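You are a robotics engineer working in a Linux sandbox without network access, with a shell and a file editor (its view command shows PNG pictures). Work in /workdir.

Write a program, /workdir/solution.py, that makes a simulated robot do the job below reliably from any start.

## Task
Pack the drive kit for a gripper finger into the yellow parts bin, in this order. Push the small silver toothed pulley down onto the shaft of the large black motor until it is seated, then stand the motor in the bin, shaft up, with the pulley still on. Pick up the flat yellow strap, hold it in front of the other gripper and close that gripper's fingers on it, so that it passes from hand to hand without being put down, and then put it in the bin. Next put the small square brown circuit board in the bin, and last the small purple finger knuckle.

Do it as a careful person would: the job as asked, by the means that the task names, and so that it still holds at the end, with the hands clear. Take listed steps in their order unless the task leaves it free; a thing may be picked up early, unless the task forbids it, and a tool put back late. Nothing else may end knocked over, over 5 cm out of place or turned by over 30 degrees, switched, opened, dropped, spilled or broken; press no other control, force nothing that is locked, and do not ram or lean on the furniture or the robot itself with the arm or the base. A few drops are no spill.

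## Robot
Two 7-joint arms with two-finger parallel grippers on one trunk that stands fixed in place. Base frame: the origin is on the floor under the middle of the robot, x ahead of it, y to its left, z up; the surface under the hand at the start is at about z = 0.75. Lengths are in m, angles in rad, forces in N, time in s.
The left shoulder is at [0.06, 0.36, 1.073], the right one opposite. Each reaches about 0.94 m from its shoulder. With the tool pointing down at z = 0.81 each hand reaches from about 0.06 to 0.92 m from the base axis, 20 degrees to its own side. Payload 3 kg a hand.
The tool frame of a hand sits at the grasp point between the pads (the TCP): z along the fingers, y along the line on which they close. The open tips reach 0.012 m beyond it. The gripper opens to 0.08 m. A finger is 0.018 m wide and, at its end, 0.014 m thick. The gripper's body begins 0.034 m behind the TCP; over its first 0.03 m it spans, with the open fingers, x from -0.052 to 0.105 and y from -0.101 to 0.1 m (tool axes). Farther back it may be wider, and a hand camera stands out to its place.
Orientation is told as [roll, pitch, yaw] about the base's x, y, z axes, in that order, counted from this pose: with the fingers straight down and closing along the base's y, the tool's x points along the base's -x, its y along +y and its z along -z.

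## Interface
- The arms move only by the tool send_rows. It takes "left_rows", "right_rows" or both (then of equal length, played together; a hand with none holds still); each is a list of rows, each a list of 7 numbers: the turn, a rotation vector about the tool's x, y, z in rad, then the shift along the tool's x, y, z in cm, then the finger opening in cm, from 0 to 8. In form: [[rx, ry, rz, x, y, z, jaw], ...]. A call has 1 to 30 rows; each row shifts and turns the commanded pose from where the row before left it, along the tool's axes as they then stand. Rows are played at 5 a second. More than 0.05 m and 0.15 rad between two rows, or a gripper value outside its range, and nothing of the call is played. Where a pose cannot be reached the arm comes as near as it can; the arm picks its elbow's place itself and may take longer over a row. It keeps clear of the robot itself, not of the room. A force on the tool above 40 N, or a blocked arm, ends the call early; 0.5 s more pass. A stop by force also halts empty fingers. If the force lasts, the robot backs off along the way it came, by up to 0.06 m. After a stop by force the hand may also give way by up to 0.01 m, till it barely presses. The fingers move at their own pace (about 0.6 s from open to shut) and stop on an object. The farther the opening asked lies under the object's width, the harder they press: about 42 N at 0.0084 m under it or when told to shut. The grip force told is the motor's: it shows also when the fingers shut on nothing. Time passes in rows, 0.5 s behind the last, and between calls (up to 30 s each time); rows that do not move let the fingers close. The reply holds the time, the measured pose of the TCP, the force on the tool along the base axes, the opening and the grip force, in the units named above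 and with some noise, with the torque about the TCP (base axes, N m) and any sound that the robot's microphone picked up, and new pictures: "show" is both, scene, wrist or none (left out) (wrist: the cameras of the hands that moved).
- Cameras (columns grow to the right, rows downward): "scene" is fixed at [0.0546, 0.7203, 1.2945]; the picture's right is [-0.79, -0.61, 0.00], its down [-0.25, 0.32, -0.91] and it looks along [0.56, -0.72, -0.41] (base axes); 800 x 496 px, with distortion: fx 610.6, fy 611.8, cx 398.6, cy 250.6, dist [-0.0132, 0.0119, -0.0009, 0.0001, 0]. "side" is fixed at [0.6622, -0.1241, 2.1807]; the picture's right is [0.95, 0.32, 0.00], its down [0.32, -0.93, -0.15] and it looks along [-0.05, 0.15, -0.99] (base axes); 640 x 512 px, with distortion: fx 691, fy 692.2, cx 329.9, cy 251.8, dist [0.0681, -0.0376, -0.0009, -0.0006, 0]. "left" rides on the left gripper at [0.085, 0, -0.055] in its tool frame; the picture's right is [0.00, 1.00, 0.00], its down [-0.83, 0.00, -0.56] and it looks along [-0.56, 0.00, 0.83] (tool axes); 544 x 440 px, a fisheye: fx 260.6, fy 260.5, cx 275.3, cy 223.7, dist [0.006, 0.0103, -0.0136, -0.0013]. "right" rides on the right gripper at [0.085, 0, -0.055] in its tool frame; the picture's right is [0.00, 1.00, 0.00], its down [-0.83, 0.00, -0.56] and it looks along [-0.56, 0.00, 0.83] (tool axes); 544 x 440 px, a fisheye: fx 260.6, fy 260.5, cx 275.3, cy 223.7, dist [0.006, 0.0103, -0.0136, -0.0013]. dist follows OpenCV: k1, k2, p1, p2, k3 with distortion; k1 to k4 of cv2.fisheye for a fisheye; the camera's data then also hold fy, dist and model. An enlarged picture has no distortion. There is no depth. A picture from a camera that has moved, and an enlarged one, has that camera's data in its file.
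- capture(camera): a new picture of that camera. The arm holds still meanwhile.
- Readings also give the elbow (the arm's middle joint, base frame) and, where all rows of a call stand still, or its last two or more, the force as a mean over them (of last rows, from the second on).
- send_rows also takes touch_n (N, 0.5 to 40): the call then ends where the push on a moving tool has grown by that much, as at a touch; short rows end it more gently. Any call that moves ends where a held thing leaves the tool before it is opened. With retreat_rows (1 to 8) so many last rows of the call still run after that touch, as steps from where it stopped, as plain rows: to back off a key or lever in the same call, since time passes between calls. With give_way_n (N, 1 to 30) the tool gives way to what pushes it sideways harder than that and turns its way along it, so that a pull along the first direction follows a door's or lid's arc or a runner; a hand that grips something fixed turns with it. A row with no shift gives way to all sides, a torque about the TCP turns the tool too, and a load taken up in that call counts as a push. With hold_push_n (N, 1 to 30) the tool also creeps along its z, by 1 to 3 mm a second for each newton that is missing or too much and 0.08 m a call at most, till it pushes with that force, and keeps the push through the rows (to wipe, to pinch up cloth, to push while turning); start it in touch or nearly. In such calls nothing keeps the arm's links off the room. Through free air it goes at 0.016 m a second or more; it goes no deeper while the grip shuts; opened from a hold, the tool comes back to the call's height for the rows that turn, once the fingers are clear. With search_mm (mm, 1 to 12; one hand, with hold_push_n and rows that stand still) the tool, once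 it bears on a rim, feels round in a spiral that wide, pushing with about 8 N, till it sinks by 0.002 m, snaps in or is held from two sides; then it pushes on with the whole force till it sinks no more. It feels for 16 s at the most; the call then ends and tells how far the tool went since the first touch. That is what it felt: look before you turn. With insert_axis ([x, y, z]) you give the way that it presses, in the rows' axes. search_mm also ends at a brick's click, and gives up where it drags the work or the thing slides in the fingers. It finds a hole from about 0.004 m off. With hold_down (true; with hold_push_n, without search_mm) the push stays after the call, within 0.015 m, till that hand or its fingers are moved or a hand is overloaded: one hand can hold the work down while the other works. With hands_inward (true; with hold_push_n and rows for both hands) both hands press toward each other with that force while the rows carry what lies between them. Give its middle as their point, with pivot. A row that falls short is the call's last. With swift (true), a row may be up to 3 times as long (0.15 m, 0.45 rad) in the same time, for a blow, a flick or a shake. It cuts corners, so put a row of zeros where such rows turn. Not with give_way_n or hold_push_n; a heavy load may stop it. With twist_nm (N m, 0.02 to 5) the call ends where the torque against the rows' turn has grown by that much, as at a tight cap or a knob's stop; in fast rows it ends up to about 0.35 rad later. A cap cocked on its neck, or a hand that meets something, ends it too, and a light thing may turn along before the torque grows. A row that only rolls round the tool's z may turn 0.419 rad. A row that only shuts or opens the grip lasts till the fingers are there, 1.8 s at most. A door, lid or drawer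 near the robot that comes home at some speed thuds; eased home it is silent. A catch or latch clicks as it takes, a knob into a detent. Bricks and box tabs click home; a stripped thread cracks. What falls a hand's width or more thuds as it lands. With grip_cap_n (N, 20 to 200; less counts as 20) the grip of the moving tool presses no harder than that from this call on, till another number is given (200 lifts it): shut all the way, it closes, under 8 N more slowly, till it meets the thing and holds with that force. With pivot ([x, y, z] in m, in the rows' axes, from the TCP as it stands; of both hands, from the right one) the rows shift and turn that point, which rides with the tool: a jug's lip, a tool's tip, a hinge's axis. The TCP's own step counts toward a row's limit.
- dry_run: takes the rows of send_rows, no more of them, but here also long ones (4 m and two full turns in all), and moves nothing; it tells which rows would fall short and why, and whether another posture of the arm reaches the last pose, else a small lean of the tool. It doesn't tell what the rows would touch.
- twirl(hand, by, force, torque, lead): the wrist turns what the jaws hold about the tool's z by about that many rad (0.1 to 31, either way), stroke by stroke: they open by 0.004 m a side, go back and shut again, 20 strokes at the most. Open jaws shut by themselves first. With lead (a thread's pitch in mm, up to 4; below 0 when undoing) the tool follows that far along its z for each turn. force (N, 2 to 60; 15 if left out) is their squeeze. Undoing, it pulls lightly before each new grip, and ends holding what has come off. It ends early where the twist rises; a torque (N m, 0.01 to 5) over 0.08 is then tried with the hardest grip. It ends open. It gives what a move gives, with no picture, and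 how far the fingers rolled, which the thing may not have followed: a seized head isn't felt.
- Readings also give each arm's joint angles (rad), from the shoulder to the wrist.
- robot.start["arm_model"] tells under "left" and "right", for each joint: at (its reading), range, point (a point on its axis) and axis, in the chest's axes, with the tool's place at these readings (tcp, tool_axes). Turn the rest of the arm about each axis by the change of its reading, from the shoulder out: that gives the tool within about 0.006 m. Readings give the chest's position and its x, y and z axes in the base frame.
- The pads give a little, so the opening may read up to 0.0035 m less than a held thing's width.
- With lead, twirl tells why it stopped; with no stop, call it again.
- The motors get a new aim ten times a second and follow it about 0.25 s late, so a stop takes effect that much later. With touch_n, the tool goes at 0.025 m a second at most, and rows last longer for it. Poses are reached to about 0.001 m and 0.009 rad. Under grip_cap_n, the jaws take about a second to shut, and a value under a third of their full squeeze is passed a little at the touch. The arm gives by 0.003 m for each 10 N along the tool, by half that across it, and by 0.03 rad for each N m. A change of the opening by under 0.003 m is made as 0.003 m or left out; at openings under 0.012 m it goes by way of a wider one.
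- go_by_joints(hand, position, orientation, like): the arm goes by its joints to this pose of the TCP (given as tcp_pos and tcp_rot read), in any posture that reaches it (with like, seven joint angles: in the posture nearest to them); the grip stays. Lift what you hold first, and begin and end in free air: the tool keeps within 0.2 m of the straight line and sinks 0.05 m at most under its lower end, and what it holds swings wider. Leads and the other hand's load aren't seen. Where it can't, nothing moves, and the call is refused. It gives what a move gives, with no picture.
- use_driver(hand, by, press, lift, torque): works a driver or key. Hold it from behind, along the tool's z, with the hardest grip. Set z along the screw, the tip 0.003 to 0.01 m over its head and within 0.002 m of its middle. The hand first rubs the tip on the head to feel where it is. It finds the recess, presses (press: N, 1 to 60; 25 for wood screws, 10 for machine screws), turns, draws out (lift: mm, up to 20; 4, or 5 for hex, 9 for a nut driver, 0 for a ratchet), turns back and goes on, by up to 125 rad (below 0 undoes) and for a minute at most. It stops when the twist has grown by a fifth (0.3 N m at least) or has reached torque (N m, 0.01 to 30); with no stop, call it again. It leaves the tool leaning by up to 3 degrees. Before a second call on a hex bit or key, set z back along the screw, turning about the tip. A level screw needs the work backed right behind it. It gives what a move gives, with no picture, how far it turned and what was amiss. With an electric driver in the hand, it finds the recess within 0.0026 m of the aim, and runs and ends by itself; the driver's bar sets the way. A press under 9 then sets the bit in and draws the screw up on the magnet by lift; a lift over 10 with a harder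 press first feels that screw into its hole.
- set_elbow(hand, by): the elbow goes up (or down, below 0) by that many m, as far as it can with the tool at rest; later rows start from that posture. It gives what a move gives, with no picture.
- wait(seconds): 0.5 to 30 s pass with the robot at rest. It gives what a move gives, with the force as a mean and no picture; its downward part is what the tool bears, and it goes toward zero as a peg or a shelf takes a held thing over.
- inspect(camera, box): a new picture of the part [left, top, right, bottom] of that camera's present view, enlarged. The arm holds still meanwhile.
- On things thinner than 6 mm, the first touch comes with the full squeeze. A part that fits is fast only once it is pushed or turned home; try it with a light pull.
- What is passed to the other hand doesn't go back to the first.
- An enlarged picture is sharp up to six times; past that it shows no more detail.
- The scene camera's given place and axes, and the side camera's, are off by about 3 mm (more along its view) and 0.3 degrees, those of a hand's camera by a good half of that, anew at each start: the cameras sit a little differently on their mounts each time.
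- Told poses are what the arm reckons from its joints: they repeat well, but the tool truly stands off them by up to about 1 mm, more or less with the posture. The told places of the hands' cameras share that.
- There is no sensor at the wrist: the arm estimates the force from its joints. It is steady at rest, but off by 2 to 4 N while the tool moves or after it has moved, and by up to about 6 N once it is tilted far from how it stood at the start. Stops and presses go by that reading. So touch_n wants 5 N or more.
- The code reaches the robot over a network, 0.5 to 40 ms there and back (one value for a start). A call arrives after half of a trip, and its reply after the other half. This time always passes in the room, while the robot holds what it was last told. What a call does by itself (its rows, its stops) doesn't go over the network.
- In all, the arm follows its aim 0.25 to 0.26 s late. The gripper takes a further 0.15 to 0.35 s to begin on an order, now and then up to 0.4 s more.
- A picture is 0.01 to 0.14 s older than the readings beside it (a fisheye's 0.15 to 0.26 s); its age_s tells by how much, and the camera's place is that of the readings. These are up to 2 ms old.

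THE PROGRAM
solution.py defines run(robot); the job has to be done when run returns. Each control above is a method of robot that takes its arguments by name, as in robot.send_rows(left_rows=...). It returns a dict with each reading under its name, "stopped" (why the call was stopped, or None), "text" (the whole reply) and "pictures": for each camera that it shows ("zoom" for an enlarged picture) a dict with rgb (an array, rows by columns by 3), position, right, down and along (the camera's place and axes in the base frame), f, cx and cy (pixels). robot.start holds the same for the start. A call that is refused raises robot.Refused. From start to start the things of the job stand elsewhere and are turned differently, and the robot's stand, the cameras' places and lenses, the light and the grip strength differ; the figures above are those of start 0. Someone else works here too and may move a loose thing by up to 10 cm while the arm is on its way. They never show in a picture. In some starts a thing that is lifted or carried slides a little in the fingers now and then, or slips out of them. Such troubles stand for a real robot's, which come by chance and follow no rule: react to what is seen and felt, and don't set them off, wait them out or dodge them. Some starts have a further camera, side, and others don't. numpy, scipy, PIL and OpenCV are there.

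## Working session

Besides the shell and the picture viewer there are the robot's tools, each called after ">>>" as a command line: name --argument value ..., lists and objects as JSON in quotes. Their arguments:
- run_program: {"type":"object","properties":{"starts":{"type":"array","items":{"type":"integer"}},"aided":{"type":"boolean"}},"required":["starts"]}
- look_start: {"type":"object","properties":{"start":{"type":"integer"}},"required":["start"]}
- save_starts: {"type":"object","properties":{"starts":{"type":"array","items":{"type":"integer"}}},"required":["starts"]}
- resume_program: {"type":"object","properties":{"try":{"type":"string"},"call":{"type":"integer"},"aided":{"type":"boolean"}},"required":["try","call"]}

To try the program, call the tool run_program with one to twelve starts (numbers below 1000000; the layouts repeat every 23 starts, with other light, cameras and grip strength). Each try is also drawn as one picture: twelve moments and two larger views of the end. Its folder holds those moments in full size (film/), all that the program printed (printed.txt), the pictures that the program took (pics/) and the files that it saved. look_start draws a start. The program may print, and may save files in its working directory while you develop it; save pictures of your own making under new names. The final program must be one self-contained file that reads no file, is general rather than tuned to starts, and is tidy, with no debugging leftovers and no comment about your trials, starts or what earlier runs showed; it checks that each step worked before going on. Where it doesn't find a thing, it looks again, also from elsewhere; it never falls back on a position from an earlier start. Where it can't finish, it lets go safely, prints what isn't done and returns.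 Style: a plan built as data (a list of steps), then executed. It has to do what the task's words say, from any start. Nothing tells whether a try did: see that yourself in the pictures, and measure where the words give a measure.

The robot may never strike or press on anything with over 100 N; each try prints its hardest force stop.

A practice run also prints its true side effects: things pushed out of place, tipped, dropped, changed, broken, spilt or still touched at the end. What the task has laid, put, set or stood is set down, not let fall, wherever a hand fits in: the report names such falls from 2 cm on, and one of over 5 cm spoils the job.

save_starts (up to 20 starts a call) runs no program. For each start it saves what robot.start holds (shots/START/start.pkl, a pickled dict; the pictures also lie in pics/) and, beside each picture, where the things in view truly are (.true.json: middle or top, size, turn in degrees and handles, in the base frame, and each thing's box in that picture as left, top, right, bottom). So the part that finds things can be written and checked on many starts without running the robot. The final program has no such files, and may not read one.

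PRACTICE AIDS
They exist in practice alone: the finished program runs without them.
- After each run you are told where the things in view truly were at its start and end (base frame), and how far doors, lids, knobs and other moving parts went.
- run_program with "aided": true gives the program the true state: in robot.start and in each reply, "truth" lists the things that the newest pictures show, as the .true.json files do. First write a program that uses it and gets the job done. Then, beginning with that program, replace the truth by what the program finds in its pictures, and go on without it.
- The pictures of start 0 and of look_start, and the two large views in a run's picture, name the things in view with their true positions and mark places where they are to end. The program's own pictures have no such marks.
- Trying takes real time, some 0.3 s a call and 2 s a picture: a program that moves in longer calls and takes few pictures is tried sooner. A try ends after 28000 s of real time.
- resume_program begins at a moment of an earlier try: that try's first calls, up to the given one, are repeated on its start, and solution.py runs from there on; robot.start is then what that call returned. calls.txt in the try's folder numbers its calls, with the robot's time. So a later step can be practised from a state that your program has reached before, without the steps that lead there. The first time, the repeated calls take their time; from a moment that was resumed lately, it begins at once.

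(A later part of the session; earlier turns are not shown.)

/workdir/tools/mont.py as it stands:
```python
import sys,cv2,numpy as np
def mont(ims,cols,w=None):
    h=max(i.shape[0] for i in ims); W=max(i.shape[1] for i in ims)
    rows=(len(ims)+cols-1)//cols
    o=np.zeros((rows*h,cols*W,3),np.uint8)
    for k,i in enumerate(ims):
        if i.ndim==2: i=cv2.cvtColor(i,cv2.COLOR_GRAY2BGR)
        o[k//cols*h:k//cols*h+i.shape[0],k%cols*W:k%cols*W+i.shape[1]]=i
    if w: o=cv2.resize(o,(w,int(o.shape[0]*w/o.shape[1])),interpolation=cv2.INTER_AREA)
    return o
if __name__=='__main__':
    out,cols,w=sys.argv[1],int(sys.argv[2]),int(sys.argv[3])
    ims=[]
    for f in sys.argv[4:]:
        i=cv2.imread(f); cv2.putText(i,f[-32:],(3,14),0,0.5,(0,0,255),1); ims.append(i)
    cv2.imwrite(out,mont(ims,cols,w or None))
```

>>> run_program --starts '[49,52,68,8,18,5]' --aided true

```text
start 49: the program ran to its end; ended at 514 s after 282 calls; force stops 0; side effects: none; picture: runs/019_start49/film.png
truly, at the start (base frame, m): large stepper motor shaft middle [0.703, -0.312, 0.809], turned to 0.0 degrees (shut 0.0, open 360.0); large stepper motor middle [0.702, -0.307, 0.775], turned 105.0 degrees; spares bin top [0.735, 0.159, 0.754], turned -9.0 degrees; yellow motor strap middle [0.666, -0.214, 0.752], turned 143.0 degrees; parts bin middle [0.735, 0.159, 0.812], turned -9.0 degrees; brown prototype board middle [0.683, -0.037, 0.752], turned -1.0 degrees; small purple finger knuckle middle [0.562, -0.01, 0.756], turned 139.0 degrees; boom forearm middle [0.717, -0.458, 1.056], turned to 0.0 degrees (shut 0.0, open 25.0); boom signal wire middle [0.735, -0.383, 0.98]; boom servo wire middle [0.747, -0.388, 0.966]; boom upper link middle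 [0.712, -0.489, 0.987], turned to -0.0 degrees (shut 0.0, open 20.0); boom video cable middle [0.781, -0.394, 0.98]; camera head lead middle [0.826, -0.362, 1.01]; camera head middle [0.843, -0.313, 1.034], turned to 0.0 degrees (shut 0.0, open 40.0); boom turntable middle [0.757, -0.399, 0.852], turned to -0.0 degrees (shut 0.0, open 20.0); lens focus ring middle [0.872, -0.277, 1.041], turned to 0.0 degrees (shut 0.0, open 120.0)
truly, at the end (base frame, m): large stepper motor shaft middle [0.711, 0.15, 0.813], turned to -0.0 degrees (shut 0.0, open 360.0); large stepper motor middle [0.716, 0.149, 0.779], turned -9.0 degrees; spares bin top [0.735, 0.159, 0.754], turned -9.0 degrees; yellow motor strap middle [0.737, 0.092, 0.756], turned 174.0 degrees; parts bin middle [0.735, 0.159, 0.812], turned -9.0 degrees; brown prototype board middle [0.762, 0.1, 0.76], turned -98.0 degrees; small purple finger knuckle middle [0.75, 0.093, 0.768], turned 170.0 degrees; bottle cap middle [0.51, -0.75, 0.966], turned 90.0 degrees; boom forearm middle [0.717, -0.458, 1.056], turned to 0.0 degrees (shut 0.0, open 25.0); boom upper link middle [0.712, -0.489, 0.987], turned to -0.0 degrees (shut 0.0, open 20.0); boom signal wire middle [0.735, -0.383, 0.98]; water bottle middle [0.51, -0.75, 0.854], turned 90.0 degrees; boom servo wire middle [0.747, -0.388, 0.966]
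truly, parts that move: large stepper motor shaft turns from 0 (shut) to 360 (open) degrees: 0 at the start, -0.1 to 0 on the way, -0 at the end; boom forearm turns from 0 (shut) to 25 (open) degrees: 0 at the start, 0 to 0 on the way, 0 at the end; boom upper link turns from 0 (shut) to 20 (open) degrees: -0 at the start, -0 to -0 on the way, -0 at the end; camera head turns from 0 (shut) to 40 (open) degrees: 0 at the start, 0 to 0 on the way, 0 at the end; boom turntable turns from 0 (shut) to 20 (open) degrees: -0 at the start, -0 to -0 on the way, -0 at the end; lens focus ring turns from 0 (shut) to 120 (open) degrees: 0 at the start, 0 to 0 on the way, 0 at the end; press lever turns from 0 (shut) to 125 (open) degrees: -0 at the start, -0 to -0 on the way, -0 at the end; press ram slides from 0 (shut) to 34 (open) mm: 0 at the start, 0 to 0 on the way, 0 at the end
#133 LOAD strap r  [-1.2  0.2 12.9] tilt 24 depth 4.6 moved [-1.2  0.2  2.9] err [ 0.6 -0.2  1.3]
#155 LOAD strap r  [-1.5 -0.4 12.4] tilt 24 depth 5.1 moved [-1.5 -0.4  2.4] err [ 0.8 -1.   1.8]
#177 LOAD strap r  [-0.1 -0.4 12.7] tilt 24 depth 5.1 moved [-0.1 -0.4  2.7] err [ 1.2 -0.6  1.2]
#184 LOAD strap r  [-2.5  0.3 13.2] tilt 25 depth 4.0 moved [-2.4  0.7  0.5] err [-0.9 -0.1 -0.4]
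#220 LOAD board r  [ 0.4 -0.7 10.4] tilt -0 depth 3.6 moved [ 0.4 -0.7  0.4] err [-0.1 -0.5 -0.1]
#282 sim 514s real 666s cpu 83s calls 282

start 52: the program ran to its end; ended at 528 s after 282 calls; force stops 0; side effects: none; picture: runs/019_start52/film.png
truly, at the start (base frame, m): large stepper motor shaft middle [0.569, -0.262, 0.809], turned to 0.0 degrees (shut 0.0, open 360.0); large stepper motor middle [0.568, -0.266, 0.775], turned -107.0 degrees; spares bin top [0.728, 0.113, 0.754], turned -38.0 degrees; yellow motor strap middle [0.649, -0.25, 0.752], turned -102.0 degrees; parts bin middle [0.728, 0.113, 0.812], turned -38.0 degrees; brown prototype board middle [0.73, -0.083, 0.752], turned -68.0 degrees; small purple finger knuckle middle [0.679, 0.362, 0.756], turned 89.0 degrees; boom forearm middle [0.717, -0.408, 1.056], turned to 0.0 degrees (shut 0.0, open 25.0); boom upper link middle [0.712, -0.439, 0.987], turned to -0.0 degrees (shut 0.0, open 20.0); boom signal wire middle [0.735, -0.333, 0.98]; boom servo wire middle [0.747, -0.338, 0.966]; boom video cable middle [0.781, -0.344, 0.98]; camera head lead middle [0.826, -0.312, 1.01]; camera head middle [0.843, -0.264, 1.034], turned to 0.0 degrees (shut 0.0, open 40.0); boom turntable middle [0.757, -0.349, 0.852], turned to -0.0 degrees (shut 0.0, open 20.0); lens focus ring middle [0.872, -0.227, 1.041], turned to 0.0 degrees (shut 0.0, open 120.0)
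truly, at the end (base frame, m): large stepper motor shaft middle [0.702, 0.118, 0.813], turned to -0.5 degrees (shut 0.0, open 360.0); large stepper motor middle [0.699, 0.114, 0.779], turned -128.0 degrees; spares bin top [0.728, 0.113, 0.754], turned -38.0 degrees; yellow motor strap middle [0.698, 0.061, 0.756], turned -31.0 degrees; parts bin middle [0.728, 0.113, 0.812], turned -38.0 degrees; brown prototype board middle [0.717, 0.046, 0.758], turned -41.0 degrees; small purple finger knuckle middle [0.708, 0.052, 0.766], turned 143.0 degrees; bottle cap middle [0.51, -0.7, 0.966], turned 90.0 degrees; boom forearm middle [0.717, -0.408, 1.056], turned to 0.0 degrees (shut 0.0, open 25.0); boom upper link middle [0.712, -0.439, 0.987], turned to -0.0 degrees (shut 0.0, open 20.0); water bottle middle [0.51, -0.7, 0.854], turned 90.0 degrees; boom signal wire middle [0.735, -0.333, 0.98]
truly, parts that move: large stepper motor shaft turns from 0 (shut) to 360 (open) degrees: 0 at the start, -0.6 to 0 on the way, -0.5 at the end; boom forearm turns from 0 (shut) to 25 (open) degrees: 0 at the start, 0 to 0 on the way, 0 at the end; boom upper link turns from 0 (shut) to 20 (open) degrees: -0 at the start, -0 to -0 on the way, -0 at the end; camera head turns from 0 (shut) to 40 (open) degrees: 0 at the start, 0 to 0 on the way, 0 at the end; boom turntable turns from 0 (shut) to 20 (open) degrees: -0 at the start, -0 to -0 on the way, -0 at the end; lens focus ring turns from 0 (shut) to 120 (open) degrees: 0 at the start, 0 to 0 on the way, 0 at the end; press lever turns from 0 (shut) to 125 (open) degrees: -0 at the start, -0 to -0 on the way, -0 at the end; press ram slides from 0 (shut) to 34 (open) mm: 0 at the start, 0 to 0 on the way, 0 at the end
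#87 stopped in row 12 (left hand): the held thing left the tool; the commanded pose is now the measured one thud
#88 stand the motor in the bin: the motor slipped out of the left hand
#132 LOAD strap r  [-0.4  1.1 13. ] tilt 25 depth 5.0 moved [-0.4  1.1  3. ] err [0.1 0.8 1.3]
#154 LOAD strap r  [-0.8  0.9 13.8] tilt 23 depth 3.6 moved [-0.8  0.9  3.8] err [-0.4  0.7  2.7]
#176 LOAD strap r  [-0.7  0.9 13.8] tilt 25 depth 4.2 moved [-0.7  0.9  3.8] err [-0.3  0.7  1.8]
#182 LOAD strap r  [-0.2 -0.  14.3] tilt 25 depth 3.8 moved [ 0.5 -0.9  0.4] err [-0.5 -0.1  1.6]
#218 LOAD board r  [-7.2  1.3 11.7] tilt -0 depth 2.4 moved [-0.2  1.3  1.7] err [-1.6  0.9  1.3]
#282 sim 528s real 714s cpu 79s calls 282

start 68: the program ran to its end; ended at 627 s after 342 calls; force stops 0; side effects: none; picture: runs/019_start68/film.png
truly, at the start (base frame, m): large stepper motor shaft middle [0.609, 0.05, 0.809], turned to 0.0 degrees (shut 0.0, open 360.0); large stepper motor middle [0.613, 0.051, 0.775], turned 9.0 degrees; spares bin top [0.745, 0.125, 0.754], turned 2.0 degrees; yellow motor strap middle [0.561, -0.23, 0.752], turned -100.0 degrees; parts bin middle [0.745, 0.125, 0.812], turned 2.0 degrees; brown prototype board middle [0.454, 0.084, 0.752], turned 74.0 degrees; small purple finger knuckle middle [0.398, 0.303, 0.756], turned -90.0 degrees; boom forearm middle [0.667, -0.358, 1.056], turned to 0.0 degrees (shut 0.0, open 25.0); boom signal wire middle [0.685, -0.283, 0.98]; boom servo wire middle [0.697, -0.288, 0.966]; camera head middle [0.793, -0.213, 1.034], turned to 0.0 degrees (shut 0.0, open 40.0); boom video cable middle [0.731, -0.294, 0.98]; camera head lead middle [0.776, -0.262, 1.01]; boom upper link middle [0.662,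 -0.389, 0.987], turned to -0.0 degrees (shut 0.0, open 20.0); lens focus ring middle [0.822, -0.177, 1.041], turned to 0.0 degrees (shut 0.0, open 120.0); boom turntable middle [0.707, -0.299, 0.852], turned to -0.0 degrees (shut 0.0, open 20.0)
truly, at the end (base frame, m): large stepper motor shaft middle [0.735, 0.113, 0.813], turned to -1.5 degrees (shut 0.0, open 360.0); large stepper motor middle [0.74, 0.113, 0.779], turned 2.0 degrees; spares bin top [0.745, 0.125, 0.754], turned 2.0 degrees; yellow motor strap middle [0.766, 0.066, 0.756], turned 6.0 degrees; parts bin middle [0.745, 0.125, 0.812], turned 2.0 degrees; brown prototype board middle [0.786, 0.076, 0.76], turned -96.0 degrees; small purple finger knuckle middle [0.788, 0.06, 0.768], turned 4.0 degrees; bottle cap middle [0.46, -0.65, 0.966], turned 90.0 degrees; boom forearm middle [0.667, -0.358, 1.056], turned to 0.0 degrees (shut 0.0, open 25.0); boom upper link middle [0.662, -0.389, 0.987], turned to -0.0 degrees (shut 0.0, open 20.0); water bottle middle [0.46, -0.65, 0.854], turned 90.0 degrees; boom signal wire middle [0.685, -0.283, 0.98]; boom servo wire middle [0.697, -0.288, 0.966]; boom video cable middle [0.731, -0.294, 0.98]
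truly, parts that move: large stepper motor shaft turns from 0 (shut) to 360 (open) degrees: 0 at the start, -1.5 to 0 on the way, -1.5 at the end; boom forearm turns from 0 (shut) to 25 (open) degrees: 0 at the start, 0 to 0 on the way, 0 at the end; camera head turns from 0 (shut) to 40 (open) degrees: 0 at the start, 0 to 0 on the way, 0 at the end; boom upper link turns from 0 (shut) to 20 (open) degrees: -0 at the start, -0 to -0 on the way, -0 at the end; lens focus ring turns from 0 (shut) to 120 (open) degrees: 0 at the start, 0 to 0 on the way, 0 at the end; boom turntable turns from 0 (shut) to 20 (open) degrees: -0 at the start, -0 to -0 on the way, -0 at the end; press lever turns from 0 (shut) to 125 (open) degrees: -0 at the start, -0 to -0 on the way, -0 at the end; parts scale tare button slides from 0 (shut) to 2 (open) mm: -0 at the start, -0 to -0 on the way, -0 at the end
#111 LOAD strap l  [-35.9   0.5  11.3] tilt 0 depth 2.6 moved [-1.9  0.5  1.3] err [-2.5  0.3  0.7]
#134 LOAD strap r  [-0.7  0.  13.2] tilt 23 depth 4.2 moved [-0.7  0.   3.2] err [-0.1 -0.6  1.5]
#156 LOAD strap r  [-0.  -0.1 13.4] tilt 24 depth 4.5 moved [-0.  -0.1  3.4] err [-0.4 -0.8  1.1]
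#178 LOAD strap r  [-1.   0.1 12.8] tilt 23 depth 4.6 moved [-1.   0.1  2.8] err [ 0.3 -0.1  0.9]
#223 stopped in row 23 (left hand): the held thing left the tool; the commanded pose is now the measured one thud
#224 put the circuit board in the bin: the board slipped out of the left hand
#224 put the circuit board in the bin: no hand can get at the board
#280 LOAD board l  [-5.3 -0.1 13.7] tilt -12 depth 3.5 moved [-0.9 -0.1  0.9] err [-0.6 -0.   0.2]
#342 sim 627s real 823s cpu 104s calls 342

start 8: the program ran to its end; ended at 407 s after 220 calls; force stops 0; side effects: none; picture: runs/019_start8/film.png
truly, at the start (base frame, m): large stepper motor shaft middle [0.696, -0.221, 0.809], turned to -0.0 degrees (shut 0.0, open 360.0); large stepper motor middle [0.692, -0.221, 0.775], turned 176.0 degrees; spares bin top [0.706, 0.153, 0.754], turned -14.0 degrees; yellow motor strap middle [0.644, -0.159, 0.752], turned 179.0 degrees; parts bin middle [0.706, 0.153, 0.812], turned -14.0 degrees; brown prototype board middle [0.571, -0.351, 0.752], turned 163.0 degrees; small purple finger knuckle middle [0.451, 0.24, 0.756], turned -29.0 degrees; boom forearm middle [0.717, -0.408, 1.056], turned to 0.0 degrees (shut 0.0, open 25.0); boom upper link middle [0.712, -0.439, 0.987], turned to -0.0 degrees (shut 0.0, open 20.0); boom signal wire middle [0.735, -0.333, 0.98]; boom servo wire middle [0.747, -0.338, 0.966]; boom video cable middle [0.781, -0.344, 0.98]; camera head lead middle [0.826, -0.312, 1.01]; camera head middle [0.843, -0.264, 1.034], turned to 0.0 degrees (shut 0.0, open 40.0); boom turntable middle [0.757, -0.349, 0.852], turned to -0.0 degrees (shut 0.0, open 20.0); bottle cap middle [0.51, -0.7, 0.966], turned 90.0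 degrees
truly, at the end (base frame, m): large stepper motor shaft middle [0.719, 0.135, 0.813], turned to -0.2 degrees (shut 0.0, open 360.0); large stepper motor middle [0.718, 0.13, 0.779], turned -105.0 degrees; spares bin top [0.706, 0.153, 0.754], turned -14.0 degrees; yellow motor strap middle [0.677, 0.102, 0.756], turned 155.0 degrees; parts bin middle [0.706, 0.153, 0.812], turned -14.0 degrees; brown prototype board middle [0.652, 0.096, 0.759], turned -99.0 degrees; small purple finger knuckle middle [0.657, 0.091, 0.767], turned 160.0 degrees; bottle cap middle [0.51, -0.7, 0.966], turned 90.0 degrees; boom forearm middle [0.717, -0.408, 1.056], turned to 0.0 degrees (shut 0.0, open 25.0); boom upper link middle [0.712, -0.439, 0.987], turned to -0.0 degrees (shut 0.0, open 20.0); water bottle middle [0.51, -0.7, 0.854], turned 90.0 degrees; boom signal wire middle [0.735, -0.333, 0.98]
truly, parts that move: large stepper motor shaft turns from 0 (shut) to 360 (open) degrees: -0 at the start, -0.2 to -0 on the way, -0.2 at the end; boom forearm turns from 0 (shut) to 25 (open) degrees: 0 at the start, 0 to 0 on the way, 0 at the end; boom upper link turns from 0 (shut) to 20 (open) degrees: -0 at the start, -0 to -0 on the way, -0 at the end; camera head turns from 0 (shut) to 40 (open) degrees: 0 at the start, 0 to 0 on the way, 0 at the end; boom turntable turns from 0 (shut) to 20 (open) degrees: -0 at the start, -0 to -0 on the way, -0 at the end; lens focus ring turns from 0 (shut) to 120 (open) degrees: 0 at the start, 0 to 0 on the way, 0 at the end; press lever turns from 0 (shut) to 125 (open) degrees: -0 at the start, -0 to -0 on the way, -0 at the end; gear motor shaft turns from 0 (shut) to 360 (open) degrees: 0 at the start, 0 to 0 on the way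, 0 at the end
#119 LOAD strap r  [-0.7  0.6 13.9] tilt 25 depth 4.1 moved [-0.7 -1.1  1.5] err [-1.   0.2  1.8]
#220 sim 407s real 531s cpu 66s calls 220

start 18: the program ran to its end; ended at 774 s after 404 calls; force stops 0; side effects: none; picture: runs/019_start18/film.png
truly, at the start (base frame, m): large stepper motor shaft middle [0.411, -0.077, 0.809], turned to 0.0 degrees (shut 0.0, open 360.0); large stepper motor middle [0.413, -0.073, 0.775], turned 66.0 degrees; spares bin top [0.657, 0.046, 0.754], turned -55.0 degrees; yellow motor strap middle [0.572, -0.17, 0.752], turned -114.0 degrees; parts bin middle [0.657, 0.046, 0.812], turned -55.0 degrees; brown prototype board middle [0.596, -0.372, 0.752], turned -127.0 degrees; small purple finger knuckle middle [0.663, 0.294, 0.756], turned 174.0 degrees; boom forearm middle [0.667, -0.458, 1.056], turned to 0.0 degrees (shut 0.0, open 25.0); boom signal wire middle [0.685, -0.383, 0.98]; boom upper link middle [0.662, -0.489, 0.987], turned to -0.0 degrees (shut 0.0, open 20.0); boom servo wire middle [0.697, -0.388, 0.966]; boom video cable middle [0.731, -0.394, 0.98]; camera head lead middle [0.776, -0.362, 1.01]; camera head middle [0.793, -0.313, 1.034], turned to 0.0 degrees (shut 0.0, open 40.0); lens focus ring middle [0.822, -0.277, 1.041], turned to 0.0 degrees (shut 0.0, open 120.0); boom turntable middle [0.707, -0.399, 0.852], turned to -0.0 degrees (shut 0.0, open 20.0)
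truly, at the end (base frame, m): large stepper motor shaft middle [0.632, 0.06, 0.813], turned to -0.1 degrees (shut 0.0, open 360.0); large stepper motor middle [0.629, 0.057, 0.779], turned -145.0 degrees; spares bin top [0.657, 0.046, 0.754], turned -55.0 degrees; yellow motor strap middle [0.56, -0.152, 0.752], turned 0.0 degrees; parts bin middle [0.657, 0.046, 0.813], turned -55.0 degrees; brown prototype board middle [0.596, -0.372, 0.752], turned -127.0 degrees; small purple finger knuckle middle [0.663, 0.294, 0.756], turned 174.0 degrees; boom forearm middle [0.667, -0.458, 1.056], turned to 0.0 degrees (shut 0.0, open 25.0); bottle cap middle [0.46, -0.75, 0.966], turned 90.0 degrees; boom upper link middle [0.662, -0.489, 0.987], turned to -0.0 degrees (shut 0.0, open 20.0); boom signal wire middle [0.685, -0.383, 0.98]; boom servo wire middle [0.697, -0.388, 0.966]; boom video cable middle [0.731, -0.394, 0.98]; water bottle middle [0.46, -0.75, 0.854], turned 90.0 degrees; press lever middle [0.766, 0.48, 1.031], turned to -0.0 degrees (shut 0.0, open 125.0)
truly, parts that move: large stepper motor shaft turns from 0 (shut) to 360 (open) degrees: 0 at the start, -0.1 to 0 on the way, -0.1 at the end; boom forearm turns from 0 (shut) to 25 (open) degrees: 0 at the start, 0 to 0 on the way, 0 at the end; boom upper link turns from 0 (shut) to 20 (open) degrees: -0 at the start, -0 to -0 on the way, -0 at the end; camera head turns from 0 (shut) to 40 (open) degrees: 0 at the start, 0 to 0 on the way, 0 at the end; lens focus ring turns from 0 (shut) to 120 (open) degrees: 0 at the start, 0 to 0 on the way, 0 at the end; boom turntable turns from 0 (shut) to 20 (open) degrees: -0 at the start, -0 to -0 on the way, -0 at the end; press lever turns from 0 (shut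) to 125 (open) degrees: -0 at the start, -0 to -0 on the way, -0 at the end
#115 LOAD strap r unclear [-31.    0.   -3.9] tilt 24 depth 7.9 moved [0. 0. 0.] err [ 0.7  0.7 -0.4]
#135 LOAD strap l  [-20.   -0.1  11.7] tilt 1 depth 2.2 moved [-2.  -0.1  1.7] err [-0.8 -0.2  0.7]
#142 pass the strap from hand to hand: found no way to take the strap
#156 LOAD strap l  [34.  -1.5 10.8] tilt 1 depth 3.8 moved [ 0.  -1.5  0.8] err [-0.4 -1.8  0.2]
#175 LOAD strap l  [35.3 -2.  10.8] tilt 1 depth 3.7 moved [ 1.3 -2.   0.8] err [ 0.1 -1.8  0.4]
#181 pass the strap from hand to hand: found no way to take the strap
#193 LOAD strap l  [34.5 -1.8 10.6] tilt 1 depth 3.8 moved [ 0.5 -1.8  0.6] err [ 0.3 -2.   1. ]
#212 LOAD strap l  [34.4 -1.4 12.8] tilt -1 depth 0.8 moved [ 0.4 -1.4  2.8] err [-0.2 -1.4  1.6]
#218 pass the strap from hand to hand: found no way to take the strap
#231 LOAD strap l  [34.1 -1.4 10.4] tilt 0 depth 3.9 moved [ 0.1 -1.4  0.4] err [ 0.1 -1.5  0.8]
#249 LOAD strap l  [34.7 -1.3 12.4] tilt -1 depth 1.2 moved [ 0.7 -1.3  2.4] err [ 0.3 -1.5  2. ]
#255 pass the strap from hand to hand: found no way to take the strap
#268 LOAD strap l  [34.3 -1.3 10.9] tilt 1 depth 3.6 moved [ 0.3 -1.3  0.9] err [-0.1 -1.4  0.8]
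#286 LOAD strap l  [34.9 -1.4 10.9] tilt 1 depth 3.8 moved [ 0.9 -1.4  0.9] err [ 0.1 -1.5  1. ]
#292 pass the strap from hand to hand: found no way to take the strap
#304 LOAD strap l  [34.5 -1.5 11.4] tilt 1 depth 3.3 moved [ 0.5 -1.5  1.4] err [-0.  -2.1  0.7]
#323 LOAD strap l  [35.5 -1.3 11. ] tilt 1 depth 3.5 moved [ 1.5 -1.3  1. ] err [ 0.4 -1.9  0.2]
#329 pass the strap from hand to hand: found no way to take the strap
#342 LOAD strap l  [34.1 -1.4 10.9] tilt 1 depth 3.7 moved [ 0.1 -1.4  0.9] err [-0.4 -1.8  0.2]
#360 LOAD strap l  [34.7 -1.4 11. ] tilt 1 depth 3.8 moved [ 0.7 -1.4  1. ] err [ 0.1 -2.3  0.2]
#366 pass the strap from hand to hand: found no way to take the strap
#379 LOAD strap l  [33.6 -1.7 11.1] tilt 1 depth 3.3 moved [-0.4 -1.7  1.1] err [-0.1 -1.9  1.1]
#397 LOAD strap l  [35.  -1.4 10.7] tilt 1 depth 3.9 moved [ 1.  -1.4  0.7] err [ 0.5 -1.5  0.7]
#403 pass the strap from hand to hand: found no way to take the strap
#403 NOT done: pass the strap from hand to hand; put the strap in the bin; put the circuit board in the bin; put the knuckle in the bin
#404 sim 774s real 1066s cpu 170s calls 404

start 5: the program ran to its end; ended at 533 s after 382 calls; force stops 4, the hardest at 44 N; side effects: motor pulley tipped; picture: runs/019_start5/film.png
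truly, at the start (base frame, m): large stepper motor shaft middle [0.754, -0.034, 0.809], turned to -0.0 degrees (shut 0.0, open 360.0); large stepper motor middle [0.75, -0.036, 0.775], turned -149.0 degrees; spares bin top [0.732, 0.162, 0.754], turned -5.0 degrees; yellow motor strap middle [0.642, -0.237, 0.752], turned -159.0 degrees; parts bin middle [0.732, 0.162, 0.812], turned -5.0 degrees; brown prototype board middle [0.562, 0.125, 0.752], turned -171.0 degrees; small purple finger knuckle middle [0.492, 0.444, 0.756], turned -179.0 degrees; boom forearm middle [0.717, -0.358, 1.056], turned to 0.0 degrees (shut 0.0, open 25.0); boom signal wire middle [0.735, -0.283, 0.98]; boom servo wire middle [0.747, -0.288, 0.966]; boom upper link middle [0.712, -0.389, 0.987], turned to -0.0 degrees (shut 0.0, open 20.0); boom video cable middle [0.781, -0.294, 0.98]; camera head middle [0.843, -0.214, 1.034], turned to 0.0 degrees (shut 0.0, open 40.0); camera head lead middle [0.826, -0.262, 1.01]; lens focus ring middle [0.872, -0.177, 1.041], turned to 0.0 degrees (shut 0.0, open 120.0); boom turntable middle [0.757, -0.299, 0.852], turned to -0.0 degrees (shut 0.0, open 20.0)
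truly, at the end (base frame, m): large stepper motor shaft middle [0.774, -0.03, 0.809], turned to 2.0 degrees (shut 0.0, open 360.0); large stepper motor middle [0.771, -0.032, 0.775], turned -148.0 degrees; spares bin top [0.732, 0.162, 0.754], turned -5.0 degrees; yellow motor strap middle [0.642, -0.237, 0.752], turned -159.0 degrees; parts bin middle [0.732, 0.162, 0.812], turned -5.0 degrees; brown prototype board middle [0.562, 0.125, 0.752], turned -171.0 degrees; small purple finger knuckle middle [0.492, 0.444, 0.756], turned -179.0 degrees; bottle cap middle [0.51, -0.65, 0.966], turned 90.0 degrees; water bottle middle [0.51, -0.65, 0.854], turned 90.0 degrees; boom forearm middle [0.717, -0.358, 1.056], turned to 0.0 degrees (shut 0.0, open 25.0); boom upper link middle [0.712, -0.389, 0.987], turned to -0.0 degrees (shut 0.0, open 20.0)
truly, parts that move: large stepper motor shaft turns from 0 (shut) to 360 (open) degrees: -0 at the start, -0 to 2 on the way, 2 at the end; boom forearm turns from 0 (shut) to 25 (open) degrees: 0 at the start, 0 to 0 on the way, 0 at the end; boom upper link turns from 0 (shut) to 20 (open) degrees: -0 at the start, -0 to -0 on the way, -0 at the end; camera head turns from 0 (shut) to 40 (open) degrees: 0 at the start, 0 to 0 on the way, 0 at the end; lens focus ring turns from 0 (shut) to 120 (open) degrees: 0 at the start, 0 to 0 on the way, 0 at the end; boom turntable turns from 0 (shut) to 20 (open) degrees: -0 at the start, -0 to -0 on the way, -0 at the end; press lever turns from 0 (shut) to 125 (open) degrees: -0 at the start, -0 to -0 on the way, -0 at the end
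#67 stopped in row 8 (left hand): the force on the tool passed its limit at 44 N (the readings are from after the stop); the commanded
#69 PUSH push False 6 calls 13s [-1.6 -2.4  6.9]
#90 stopped in row 7 (left hand): the force on the tool passed its limit at 44 N (the readings are from after the stop); the commanded
#91 PUSH push False 7 calls 19s [ 4.7 -5.6  2.1]
#92 seat the pulley on the motor's shaft: the pulley did not snap onto the shaft
#99 LOAD pulley l unclear [-0.8  0.4  9.8] tilt -33 depth 15.7 moved [0. 0. 0.] err [0.2 0.8 6.9]
#105 stopped in row 8 (left hand): the force on the tool passed its limit at 42 N (the readings are from after the stop); the commanded
#106 PUSH push False 7 calls 14s [-1.7 -2.5 -1.8]
#114 LOAD pulley l unclear [-0.8  0.4  9.8] tilt -33 depth 15.7 moved [0. 0. 0.] err [1.3 0.3 8.2]
#119 stopped in row 6 (left hand): the force on the tool passed its limit at 42 N (the readings are from after the stop); the commanded
#120 PUSH push False 6 calls 11s [ 5.9 -4.1  1.3]
#121 seat the pulley on the motor's shaft: the pulley did not snap onto the shaft
#136 seat the pulley on the motor's shaft: the pulley is not where it was
#185 seat the pulley on the motor's shaft: the pulley is not where it was
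#234 seat the pulley on the motor's shaft: the pulley is not where it was
#283 seat the pulley on the motor's shaft: the pulley is not where it was
#332 seat the pulley on the motor's shaft: the pulley is not where it was
#381 seat the pulley on the motor's shaft: the pulley is not where it was
#381 NOT done: seat the pulley on the motor's shaft; stand the motor in the bin; pass the strap from hand to hand; put the strap in the bin; put the circuit board in the bin; put the knuckle in the bin
#382 sim 533s real 673s cpu 90s calls 382
```

```bash
cd /workdir; cat runs/019_start5/full.txt | cut -c1-220 | head -50; cat tools/tr.py tools/show.py tools/ld.py
```

```text
[44s #41]    survey bin[1.7 0.5 0] motor[0.1 -0.1 1] ? strap[0.4 -0.5 0] board[0.3 -0.5 0] knuckle[0.5 -1.0 1]
[44s #41] done: survey the bench
[68s #47]        left pulley[0.1 -0.3 -1]
[85s #56]        pulley l  [ 1.5 -0.2  9.8] tilt -12 depth 12.0 moved [-0.5 -0.2  0.4] err [-0.2 -0.2  0.7]
[90s #60]        left motor[-0.5 -0.7 0]
[91s #63]        pulley l  [ 1.1 -0.3 10.1] tilt -12 depth 11.8 moved [-0.3 -0.2  0.3] err [-0.2 -0.5  0.7]
[100s #67] stopped in row 8 (left hand): the force on the tool passed its limit at 44 N (the readings are from after the stop); the commanded 
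[104s #69] PUSH push False 6 calls 13s [-1.6 -2.4  6.9]
[108s #74]        left motor[-0.6 -0.7 0]
[109s #77]        pulley l  [0.4 0.  6.1] tilt -32 depth 19.3 moved [-0.7  0.3 -3.9] err [-0.2  0.4  1.8]
[113s #81]        left motor[-1.2 -1.2 0]
[114s #84]        pulley l  [-0.8  0.4  9.8] tilt -33 depth 15.7 moved [-1.2  0.4  3.7] err [-1.4  0.6  6. ]
[132s #90] stopped in row 7 (left hand): the force on the tool passed its limit at 44 N (the readings are from after the stop); the commanded 
[133s #91] PUSH push False 7 calls 19s [ 4.7 -5.6  2.1]
[134s #92] seat the pulley on the motor's shaft: the pulley did not snap onto the shaft
[136s #96]        left motor[-1.4 -0.9 0]
[138s #99] LOAD pulley l unclear [-0.8  0.4  9.8] tilt -33 depth 15.7 moved [0. 0. 0.] err [0.2 0.8 6.9]
[151s #105] stopped in row 8 (left hand): the force on the tool passed its limit at 42 N (the readings are from after the stop); the commanded 
[152s #106] PUSH push False 7 calls 14s [-1.7 -2.5 -1.8]
[155s #111]        left motor[-0.7 -0.8 0]
[156s #114] LOAD pulley l unclear [-0.8  0.4  9.8] tilt -33 depth 15.7 moved [0. 0. 0.] err [1.3 0.3 8.2]
[167s #119] stopped in row 6 (left hand): the force on the tool passed its limit at 42 N (the readings are from after the stop); the commanded 
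[168s #120] PUSH push False 6 calls 11s [ 5.9 -4.1  1.3]
[169s #121] seat the pulley on the motor's shaft: the pulley did not snap onto the shaft
[204s #136] seat the pulley on the motor's shaft: the pulley is not where it was
[251s #178]    survey bin[1.9 0.3 0] strap[0.6 -0.6 0] board[0.8 -1.2 0] knuckle[-0.4 -0.5 -2] motor[-0.5 -0.6 1] pulley[0.9 -1.4 -1]
[269s #185] seat the pulley on the motor's shaft: the pulley is not where it was
[316s #227]    survey bin[1.9 0.6 0] strap[0.7 -0.5 0] board[0.5 -0.3 1] knuckle[0.1 -1.1 2] motor[-0.2 -0.1 2] pulley[1.1 -0.6 -3]
[334s #234] seat the pulley on the motor's shaft: the pulley is not where it was
[381s #276]    survey bin[1.8 0.4 0] strap[0.5 -0.4 0] board[0.7 -1.3 0] knuckle[0.6 -0.5 -3] motor[-0.5 -0.4 1] pulley[1.0 -1.3 5]
[399s #283] seat the pulley on the motor's shaft: the pulley is not where it was
[446s #325]    survey bin[1.8 0.6 0] strap[0.6 -0.4 0] board[0.5 -0.6 1] knuckle[0.8 -1.1 2] motor[-0.3 -0.0 2] pulley[0.9 -0.2 -1]
[465s #332] seat the pulley on the motor's shaft: the pulley is not where it was
[511s #374]    survey bin[2.0 0.5 0] strap[0.5 -0.6 0] board[0.9 -1.2 1] knuckle[0.8 -0.7 -2] motor[-0.5 -0.4 2] pulley[0.9 -1.4 2]
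[529s #381] seat the pulley on the motor's shaft: the pulley is not where it was
[529s #381] NOT done: seat the pulley on the motor's shaft; stand the motor in the bin; pass the strap from hand to hand; put the strap in the bin; put the circuit board in the bin; put the knuckle in the bin
[533s #382] sim 533s real 673s cpu 90s calls 382
"""tr.py run from to [thing]: trace of calls"""
import sys; sys.path.insert(0,'/workdir/tools')
from ld import *
np.set_printoptions(suppress=True,precision=1,linewidth=170)
def pose(r,h): return P.tool(*r[h+'_tcp_pos'],*r[h+'_tcp_rot'][::-1])
if __name__=='__main__':
  T=pickle.load(open(f'/workdir/runs/{sys.argv[1]}/trace.pkl','rb')); a,b=map(int,sys.argv[2:4]); n=sys.argv[4]; h={'l':'left','r':'right'}[sys.argv[5]]
  for e in T[a-1:b]:
    r=e['rep']
    if h+'_tcp_pos' not in r: continue
    t=e['truth'].get(n); p=pose(r,h)
    print(e['n'],round(e['t']),e['call'][:4],e['rows'],np.round(p[:3,3]*1000,1),'w',round(r[h+'_grip_width']*1000,1),'g',r[h+'_grasp_force'],'F',r[h+'_force'],*((P.carry(P.inverse(p),t['centre'])*1000,t['centre'],t.get('tilt')) if t else()),(r['stopped'] or '')[:70],r.get('heard') or '')
"""show.py OUT COLS WIDTH TAGPREFIX KIND runs..."""
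import sys; sys.path.insert(0,'/workdir/tools')
from ld import *
out,cols,w,tag,kind=sys.argv[1:6]; ims=[]
for r in sys.argv[6:]:
    for i,e in enumerate(pickle.load(open(f'/workdir/runs/{r}/log.pkl','rb'))):
        if any(e['tag'].startswith(t) for t in tag.split(',')) and (kind=='all' or (e['kind']=='zoom')==(kind=='zoom')):
            im=np.ascontiguousarray(e['pic']['rgb'][...,::-1]); s=440/im.shape[0]; im=cv2.resize(im,None,fx=s,fy=s,interpolation=cv2.INTER_AREA)
            cv2.putText(im,f"{r[4:]} {i} {e['tag']} {e['cam'][0]}",(3,20),0,0.7,(0,0,255),2); ims.append(im)
print(len(ims)); cv2.imwrite(out,mont(ims,int(cols),int(w)))
import sys; sys.path.insert(0,'/workdir'); sys.path.insert(0,'/workdir/tools')
import prog as P, numpy as np, pickle, time, cv2, dev, glob
from mont import mont
def survey(run):
    log=pickle.load(open(f'/workdir/runs/{run}/log.pkl','rb'))
    if isinstance(log[0],tuple):
        T={}
        for t,r in log:
            for x in r.get('truth',[]):
                if x['name'] in dev.NAMES: T[dev.NAMES[x['name']]]=x
        return [P.View(list(r['pictures'].values())[0]) for t,r in log if t=='survey'],T
    E=[e for e in log if e['kind']!='zoom'][:16]
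    T=dict(E[-1]['truth'])
    for e in log:
        if 'pulley' in e['truth'] and 'pulley' not in T: T['pulley']=e['truth']['pulley']
    return [P.View(e['pic']) for e in E],T
```

```bash
cd /workdir && cat runs/019_start18/full.txt | cut -c1-200 | head -40; echo; cat runs/019_start68/full.txt | cut -c1-200; echo;  cat runs/019_start8/full.txt | cut -c1-200
```

```text
[45s #41]    survey bin[-1.7 1.3 -0] motor[-1.1 2.1 -2] ? strap[-1.6 2.0 -0] board[-2.3 0.5 -0] knuckle[0.7 1.6 0]
[45s #41] done: survey the bench
[71s #47]        right pulley[-0.6 1.2 -2]
[88s #56]        pulley r  [-0.7 -0.4  9.1] tilt -1 depth 11.0 moved [-0.7 -0.4  1.1] err [-1.4  0.3  0.7]
[93s #60]        right motor[-0.4 0.1 -0]
[95s #63]        pulley r  [-1.  -0.2  9.6] tilt -0 depth 10.5 moved [-0.3  0.2  0.5] err [-1.1  0.2  1. ]
[107s #68]        push True 5 calls 12s [-0.4 -0.6  2.1]
[110s #73]        right motor[-0.2 -0.1 1]
[110s #73] done: seat the pulley on the motor's shaft
[125s #79]        left motor[0.9 1.5 0]
[156s #91]    release motor left centre 0
[162s #97] done: stand the motor in the bin
[178s #103]        right strap[-1.3 -0.0 -0]
[197s #115] LOAD strap r unclear [-31.    0.   -3.9] tilt 24 depth 7.9 moved [0. 0. 0.] err [ 0.7  0.7 -0.4]
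[228s #126]        left strap[-0.6 0.7 -0]
[241s #135] LOAD strap l  [-20.   -0.1  11.7] tilt 1 depth 2.2 moved [-2.  -0.1  1.7] err [-0.8 -0.2  0.7]
[261s #142] pass the strap from hand to hand: found no way to take the strap
[277s #147]        left strap[-0.6 2.1 0]
[291s #156] LOAD strap l  [34.  -1.5 10.8] tilt 1 depth 3.8 moved [ 0.  -1.5  0.8] err [-0.4 -1.8  0.2]
[311s #166]        left strap[0.5 1.9 0]
[324s #175] LOAD strap l  [35.3 -2.  10.8] tilt 1 depth 3.7 moved [ 1.3 -2.   0.8] err [ 0.1 -1.8  0.4]
[340s #181] pass the strap from hand to hand: found no way to take the strap
[348s #184]        left strap[-0.2 2.0 -0]
[361s #193] LOAD strap l  [34.5 -1.8 10.6] tilt 1 depth 3.8 moved [ 0.5 -1.8  0.6] err [ 0.3 -2.   1. ]
[382s #203]        left strap[-0.3 1.6 0]
[396s #212] LOAD strap l  [34.4 -1.4 12.8] tilt -1 depth 0.8 moved [ 0.4 -1.4  2.8] err [-0.2 -1.4  1.6]
[411s #218] pass the strap from hand to hand: found no way to take the strap
[420s #222]        left strap[0.1 1.9 -0]
[433s #231] LOAD strap l  [34.1 -1.4 10.4] tilt 0 depth 3.9 moved [ 0.1 -1.4  0.4] err [ 0.1 -1.5  0.8]
[453s #240]        left strap[-0.3 2.1 -0]
[467s #249] LOAD strap l  [34.7 -1.3 12.4] tilt -1 depth 1.2 moved [ 0.7 -1.3  2.4] err [ 0.3 -1.5  2. ]
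[482s #255] pass the strap from hand to hand: found no way to take the strap
[490s #259]        left strap[0.0 1.7 0]
[504s #268] LOAD strap l  [34.3 -1.3 10.9] tilt 1 depth 3.6 moved [ 0.3 -1.3  0.9] err [-0.1 -1.4  0.8]
[523s #277]        left strap[-0.0 1.5 -0]
[537s #286] LOAD strap l  [34.9 -1.4 10.9] tilt 1 depth 3.8 moved [ 0.9 -1.4  0.9] err [ 0.1 -1.5  1. ]
[552s #292] pass the strap from hand to hand: found no way to take the strap
[560s #295]        left strap[-0.5 1.9 0]
[574s #304] LOAD strap l  [34.5 -1.5 11.4] tilt 1 depth 3.3 moved [ 0.5 -1.5  1.4] err [-0.  -2.1  0.7]
[595s #314]        left strap[-0.3 1.4 0]

[44s #41]    survey bin[1.0 0.2 -0] motor[-0.1 -0.5 -1] ? strap[0.2 -0.4 1] board[-1.3 -0.3 -0] knuckle[-1.3 1.1 -2]
[44s #41] done: survey the bench
[66s #46]        right pulley[0.7 0.5 4]
[83s #55]        pulley r  [0.1 0.  6.8] tilt -0 depth 13.2 moved [ 0.1  0.  -1.2] err [ 0.3 -0.5 -1.1]
[89s #59]        right motor[1.5 0.7 -1]
[90s #62]        pulley r  [-1.3  0.3  7. ] tilt -1 depth 13.2 moved [-1.5  0.3  0.2] err [-1.3  0.5 -1. ]
[118s #68]        push True 6 calls 27s [-1.6  1.1  3.5]
[122s #73]        right motor[1.4 0.7 -1]
[122s #73] done: seat the pulley on the motor's shaft
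[136s #79]        left motor[-1.7 -0.1 -1]
[164s #92]    release motor left centre 0
[170s #98] done: stand the motor in the bin
[179s #102]        left strap[0.5 -0.2 0]
[191s #111] LOAD strap l  [-35.9   0.5  11.3] tilt 0 depth 2.6 moved [-1.9  0.5  1.3] err [-2.5  0.3  0.7]
[212s #122]        right strap[0.6 0.2 -0]
[231s #134] LOAD strap r  [-0.7  0.  13.2] tilt 23 depth 4.2 moved [-0.7  0.   3.2] err [-0.1 -0.6  1.5]
[244s #144]        right strap[0.3 0.2 -0]
[261s #156] LOAD strap r  [-0.  -0.1 13.4] tilt 24 depth 4.5 moved [-0.  -0.1  3.4] err [-0.4 -0.8  1.1]
[275s #166]        right strap[0.4 0.2 0]
[293s #178] LOAD strap r  [-1.   0.1 12.8] tilt 23 depth 4.6 moved [-1.   0.1  2.8] err [ 0.3 -0.1  0.9]
[307s #184]        strap r  [-2.5  1.  10.9] tilt 25 depth 6.3 moved [-1.5  0.9 -1.9] err [-2.4  1.9 -0.7]
[330s #192] done: pass the strap from hand to hand
[350s #200]    release strap left centre 22
[356s #206] done: put the strap in the bin
[374s #210]        left board[-0.7 0.1 -0]
[400s #222]        board l  [-10.2  -0.4   6.7] tilt 19 depth 6.8 moved [ 0.3 -0.4  0.2] err [0.2 0.  0.8]
[406s #223] stopped in row 23 (left hand): the held thing left the tool; the commanded pose is now the measured one thud
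[408s #224] put the circuit board in the bin: the board slipped out of the left hand
[408s #224] put the circuit board in the bin: no hand can get at the board
[458s #266]    survey bin[0.5 0.5 -0] knuckle[-1.7 0.1 -4] motor[-1.6 0.1 -0] strap[-4.3 -1.6 -4] board[0.3 -0.6 2]
[473s #271]        left board[-0.3 -0.4 0]
[487s #280] LOAD board l  [-5.3 -0.1 13.7] tilt -12 depth 3.5 moved [-0.9 -0.1  0.9] err [-0.6 -0.   0.2]
[510s #290]        left board[0.8 -0.4 0]
[536s #302]        board l  [-11.1  -0.    6.6] tilt 18 depth 6.6 moved [-0.7 -0.   0.1] err [-1.4  0.2  0.4]
[554s #309]    release board left centre 27
[561s #314] done: put the circuit board in the bin
[574s #319]        left knuckle[-1.4 -1.1 0]
[590s #328]        knuckle l  [-1.4  1.1  8. ] tilt -1 depth 10.1 moved [-1.4  1.1  0.5] err [-0.   1.3  0.9]
[614s #336]    release knuckle left centre 23
[621s #341] done: put the knuckle in the bin
[627s #342] sim 627s real 823s cpu 104s calls 342

[43s #41]    survey bin[1.8 0.8 -0] motor[-0.0 1.9 -2] ? strap[0.7 -0.4 0] board[0.9 -0.8 -1] knuckle[-0.6 1.2 3]
[43s #41] done: survey the bench
[66s #47]        right pulley[0.4 0.9 2]
[82s #56]        pulley r  [0.1 0.6 8.5] tilt -0 depth 11.5 moved [0.1 0.6 0.5] err [-0.9  1.4 -0.6]
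[88s #60]        right motor[-0.6 2.1 0]
[89s #63]        pulley r  [1.5 1.7 9. ] tilt -0 depth 11.1 moved [1.4 1.1 0.5] err [0.4 2.  0.5]
[99s #68]        push True 5 calls 10s [-0.9  0.6  0.7]
[103s #73]        right motor[-0.1 2.2 0]
[103s #73] done: seat the pulley on the motor's shaft
[113s #78]        right motor[0.9 0.5 0]
[144s #90]    release motor right centre 0
[150s #96] done: stand the motor in the bin
[162s #101]        right strap[0.3 1.4 -0]
[179s #113]        strap r  [ 0.   1.7 12.4] tilt 25 depth 5.6 moved [0.  1.7 2.4] err [-0.3  1.3 -0.1]
[192s #119] LOAD strap r  [-0.7  0.6 13.9] tilt 25 depth 4.1 moved [-0.7 -1.1  1.5] err [-1.   0.2  1.8]
[210s #126] done: pass the strap from hand to hand
[226s #133]    release strap left centre 20
[232s #139] done: put the strap in the bin
[249s #144]        right board[0.9 1.2 -0]
[266s #156]        board r  [-11.    0.1   6.2] tilt 19 depth 7.1 moved [-0.6  0.1 -0.3] err [-1.2  0.  -0.3]
[297s #167]        left board[1.1 -0.2 0]
[321s #179]        board l  [-11.6   0.5   6.5] tilt 20 depth 6.6 moved [-1.1  0.5  0.1] err [0.5 0.5 0.4]
[342s #187]    release board left centre 25
[348s #192] done: put the circuit board in the bin
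[360s #197]        left knuckle[1.2 -0.6 -0]
[374s #206]        knuckle l  [-1.2 -0.4  8.3] tilt -1 depth 9.8 moved [-1.2 -0.4  0.8] err [0.6 0.  0.7]
[396s #214]    release knuckle left centre 22
[403s #219] done: put the knuckle in the bin
[407s #220] sim 407s real 531s cpu 66s calls 220
```

```bash
cd /workdir && python tools/tr.py 019_start5 47 93 pulley l; python tools/show.py v/a.png 4 400 "look motor,load pulley,look pulley" zoom 019_start5
```

```text
48 74 send 1 [681.5 -51.3 868.4] w 35.7 g 0.1 F [0.2, -0.8, -0.4] [ 23.2   2.2 107.9] [0.68, -0.05, 0.758] 0  
49 75 send 3 [679.9 -50.3 868.7] w 35.7 g 0.1 F [0.4, -1.2, -0.3] [ 22.7   0.6 108.3] [0.68, -0.05, 0.758] 0  
50 79 send 19 [680.6 -49.6 780.6] w 35.7 g 0.0 F [1.5, 0.0, 1.4] [ 5.4  0.  22. ] [0.68, -0.05, 0.758] 0  
51 81 send 8 [679.4 -50.3 767.5] w 35.7 g 0.1 F [-0.3, -0.8, 1.1] [ 1.4 -0.1  9.4] [0.68, -0.05, 0.758] 0  
52 82 send 1 [679.5 -50.2 767.5] w 17.1 g 34.2 F [-0.3, -0.8, 1.1] [ 1.5 -0.2  9.4] [0.68, -0.05, 0.758] 0  
53 84 send 4 [679.7 -50.1 807.1] w 17.1 g 34.3 F [1.1, -0.4, -1.0] [ 1.6 -0.1  9. ] [0.68, -0.05, 0.798] 0  
54 85 wait 0 [679.8 -50.2 807.2] w 17.1 g 33.9 F [1.1, -0.4, -0.9] [1.7 0.  9. ] [0.68, -0.05, 0.798] 0  
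57 89 send 12 [753.4 -33.3 864.2] w 17.1 g 34.3 F [0.3, -0.6, -1.3] [1.3 0.2 9.1] [0.754, -0.033, 0.855] 0  
58 90 wait 0 [753.4 -33.4 864.5] w 17.1 g 33.6 F [0.3, -0.7, -1.2] [1.4 0.3 9.4] [0.754, -0.033, 0.855] 0  
61 91 wait 0 [753.4 -33.3 864.4] w 17.1 g 34.2 F [0.3, -0.7, -1.2] [1.4 0.2 9.3] [0.754, -0.033, 0.855] 0  
64 93 send 2 [752.3 -34.4 864.5] w 17.1 g 33.2 F [0.7, -0.8, -0.4] [ 1.5 -0.7  9.4] [0.753, -0.035, 0.855] 0  
65 95 send 6 [752.3 -34.2 839.4] w 17.1 g 33.8 F [0.7, -1.5, 1.7] [1.3 0.  9.3] [0.753, -0.034, 0.83] 0  
66 98 send 11 [752.8 -34.5 820.6] w 17.1 g 33.3 F [0.9, 0.0, 2.7] [0.8 0.2 9.7] [0.754, -0.034, 0.811] 0  
67 100 send 10 [754.5 -34.8 814.2] w 17.3 g 34.0 F [-1.2, -0.9, 2.7] [ 0.5 -0.3  4.2] [0.755, -0.035, 0.81] 0 stopped in row 8 (left hand): the force on the tool passed its limit a 
68 104 send 16 [755.9 -35.9 813.7] w 17.3 g 33.9 F [-6.2, 2.3, 22.7] [ 0.8 -0.1  3.6] [0.756, -0.036, 0.81] 0  
69 104 send 2 [755.9 -35.9 813.7] w 17.3 g 34.0 F [-2.7, -0.2, 15.2] [ 0.8 -0.1  3.6] [0.756, -0.036, 0.81] 0  
70 106 send 3 [754.8 -34.5 840.6] w 17.3 g 34.6 F [-1.0, -0.7, -0.7] [ 0.7 -0.5  3.5] [0.755, -0.035, 0.837] 0  
71 107 send 2 [752.8 -34.7 864.8] w 17.3 g 34.3 F [2.2, 0.2, -0.3] [ 0.7 -0.3  3.7] [0.753, -0.035, 0.861] 1  
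72 108 wait 0 [752.6 -34.7 864.3] w 17.3 g 33.6 F [2.3, 0.3, -0.5] [ 0.6 -0.4  4.3] [0.753, -0.035, 0.86] 1  
75 109 wait 0 [752.6 -34.7 864.4] w 17.3 g 34.0 F [2.3, 0.2, -0.5] [ 0.7 -0.4  4.4] [0.753, -0.035, 0.86] 1  
78 112 send 7 [751.6 -36.5 861.5] w 17.3 g 34.1 F [1.2, -0.9, 0.5] [ 0.6 -0.3  3.7] [0.753, -0.036, 0.858] 19  
79 113 wait 0 [751.6 -36.6 861.5] w 17.3 g 34.3 F [1.1, -0.9, 0.5] [ 0.6 -0.2  3.8] [0.753, -0.036, 0.858] 19  
82 114 wait 0 [751.6 -36.6 861.5] w 17.3 g 33.7 F [1.2, -0.9, 0.5] [ 0.6 -0.2  3.8] [0.753, -0.036, 0.858] 19  
85 116 send 2 [748.1 -39.8 861.2] w 17.3 g 34.1 F [0.3, 0.1, 0.5] [ 0.6 -0.3  4.6] [0.75, -0.039, 0.857] 20  
86 118 send 6 [749.1 -38.8 837. ] w 17.3 g 34.4 F [1.4, 1.2, 0.3] [ 0.5 -0.2  4.5] [0.751, -0.038, 0.833] 20  
87 120 send 11 [748.3 -39.3 827.7] w 17.3 g 34.3 F [2.2, -0.5, -0.3] [ 0.7 -0.6  4. ] [0.75, -0.039, 0.824] 20 stopped in row 9 (left hand): the force on the tool changed by as much 
88 128 send 10 [748.8 -43.3 813.9] w 16.8 g 33.5 F [0.3, -1.9, 1.0] [-1.  -0.1  3. ] [0.751, -0.042, 0.812] 47 stopped in row 10 (left hand): it sank and bears again, or is held fro 
89 130 send 10 [749.1 -44.3 813.6] w 16.8 g 34.5 F [-9.1, 3.2, 30.1] [-1.   0.1  2.6] [0.751, -0.043, 0.812] 47  
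90 132 send 16 [749.5 -45.8 813.6] w 16.8 g 34.1 F [0.9, 0.1, 5.8] [-1.2 -0.7  2.8] [0.752, -0.045, 0.812] 47 stopped in row 7 (left hand): the force on the tool passed its limit a 
91 133 send 2 [749.5 -45.8 813.6] w 16.8 g 34.2 F [0.5, 0.0, 5.8] [-1.2 -0.7  2.8] [0.752, -0.045, 0.812] 47  
92 134 send 3 [749.4 -45.5 847.7] w 16.8 g 34.4 F [2.0, -0.9, -0.5] [-0.8  0.4  2.6] [0.751, -0.044, 0.846] 47  
93 135 send 2 [748.5 -39.7 863.7] w 16.8 g 33.8 F [0.6, -1.7, -0.3] [-1.2 -0.7  2.8] [0.751, -0.039, 0.862] 45  
30
```

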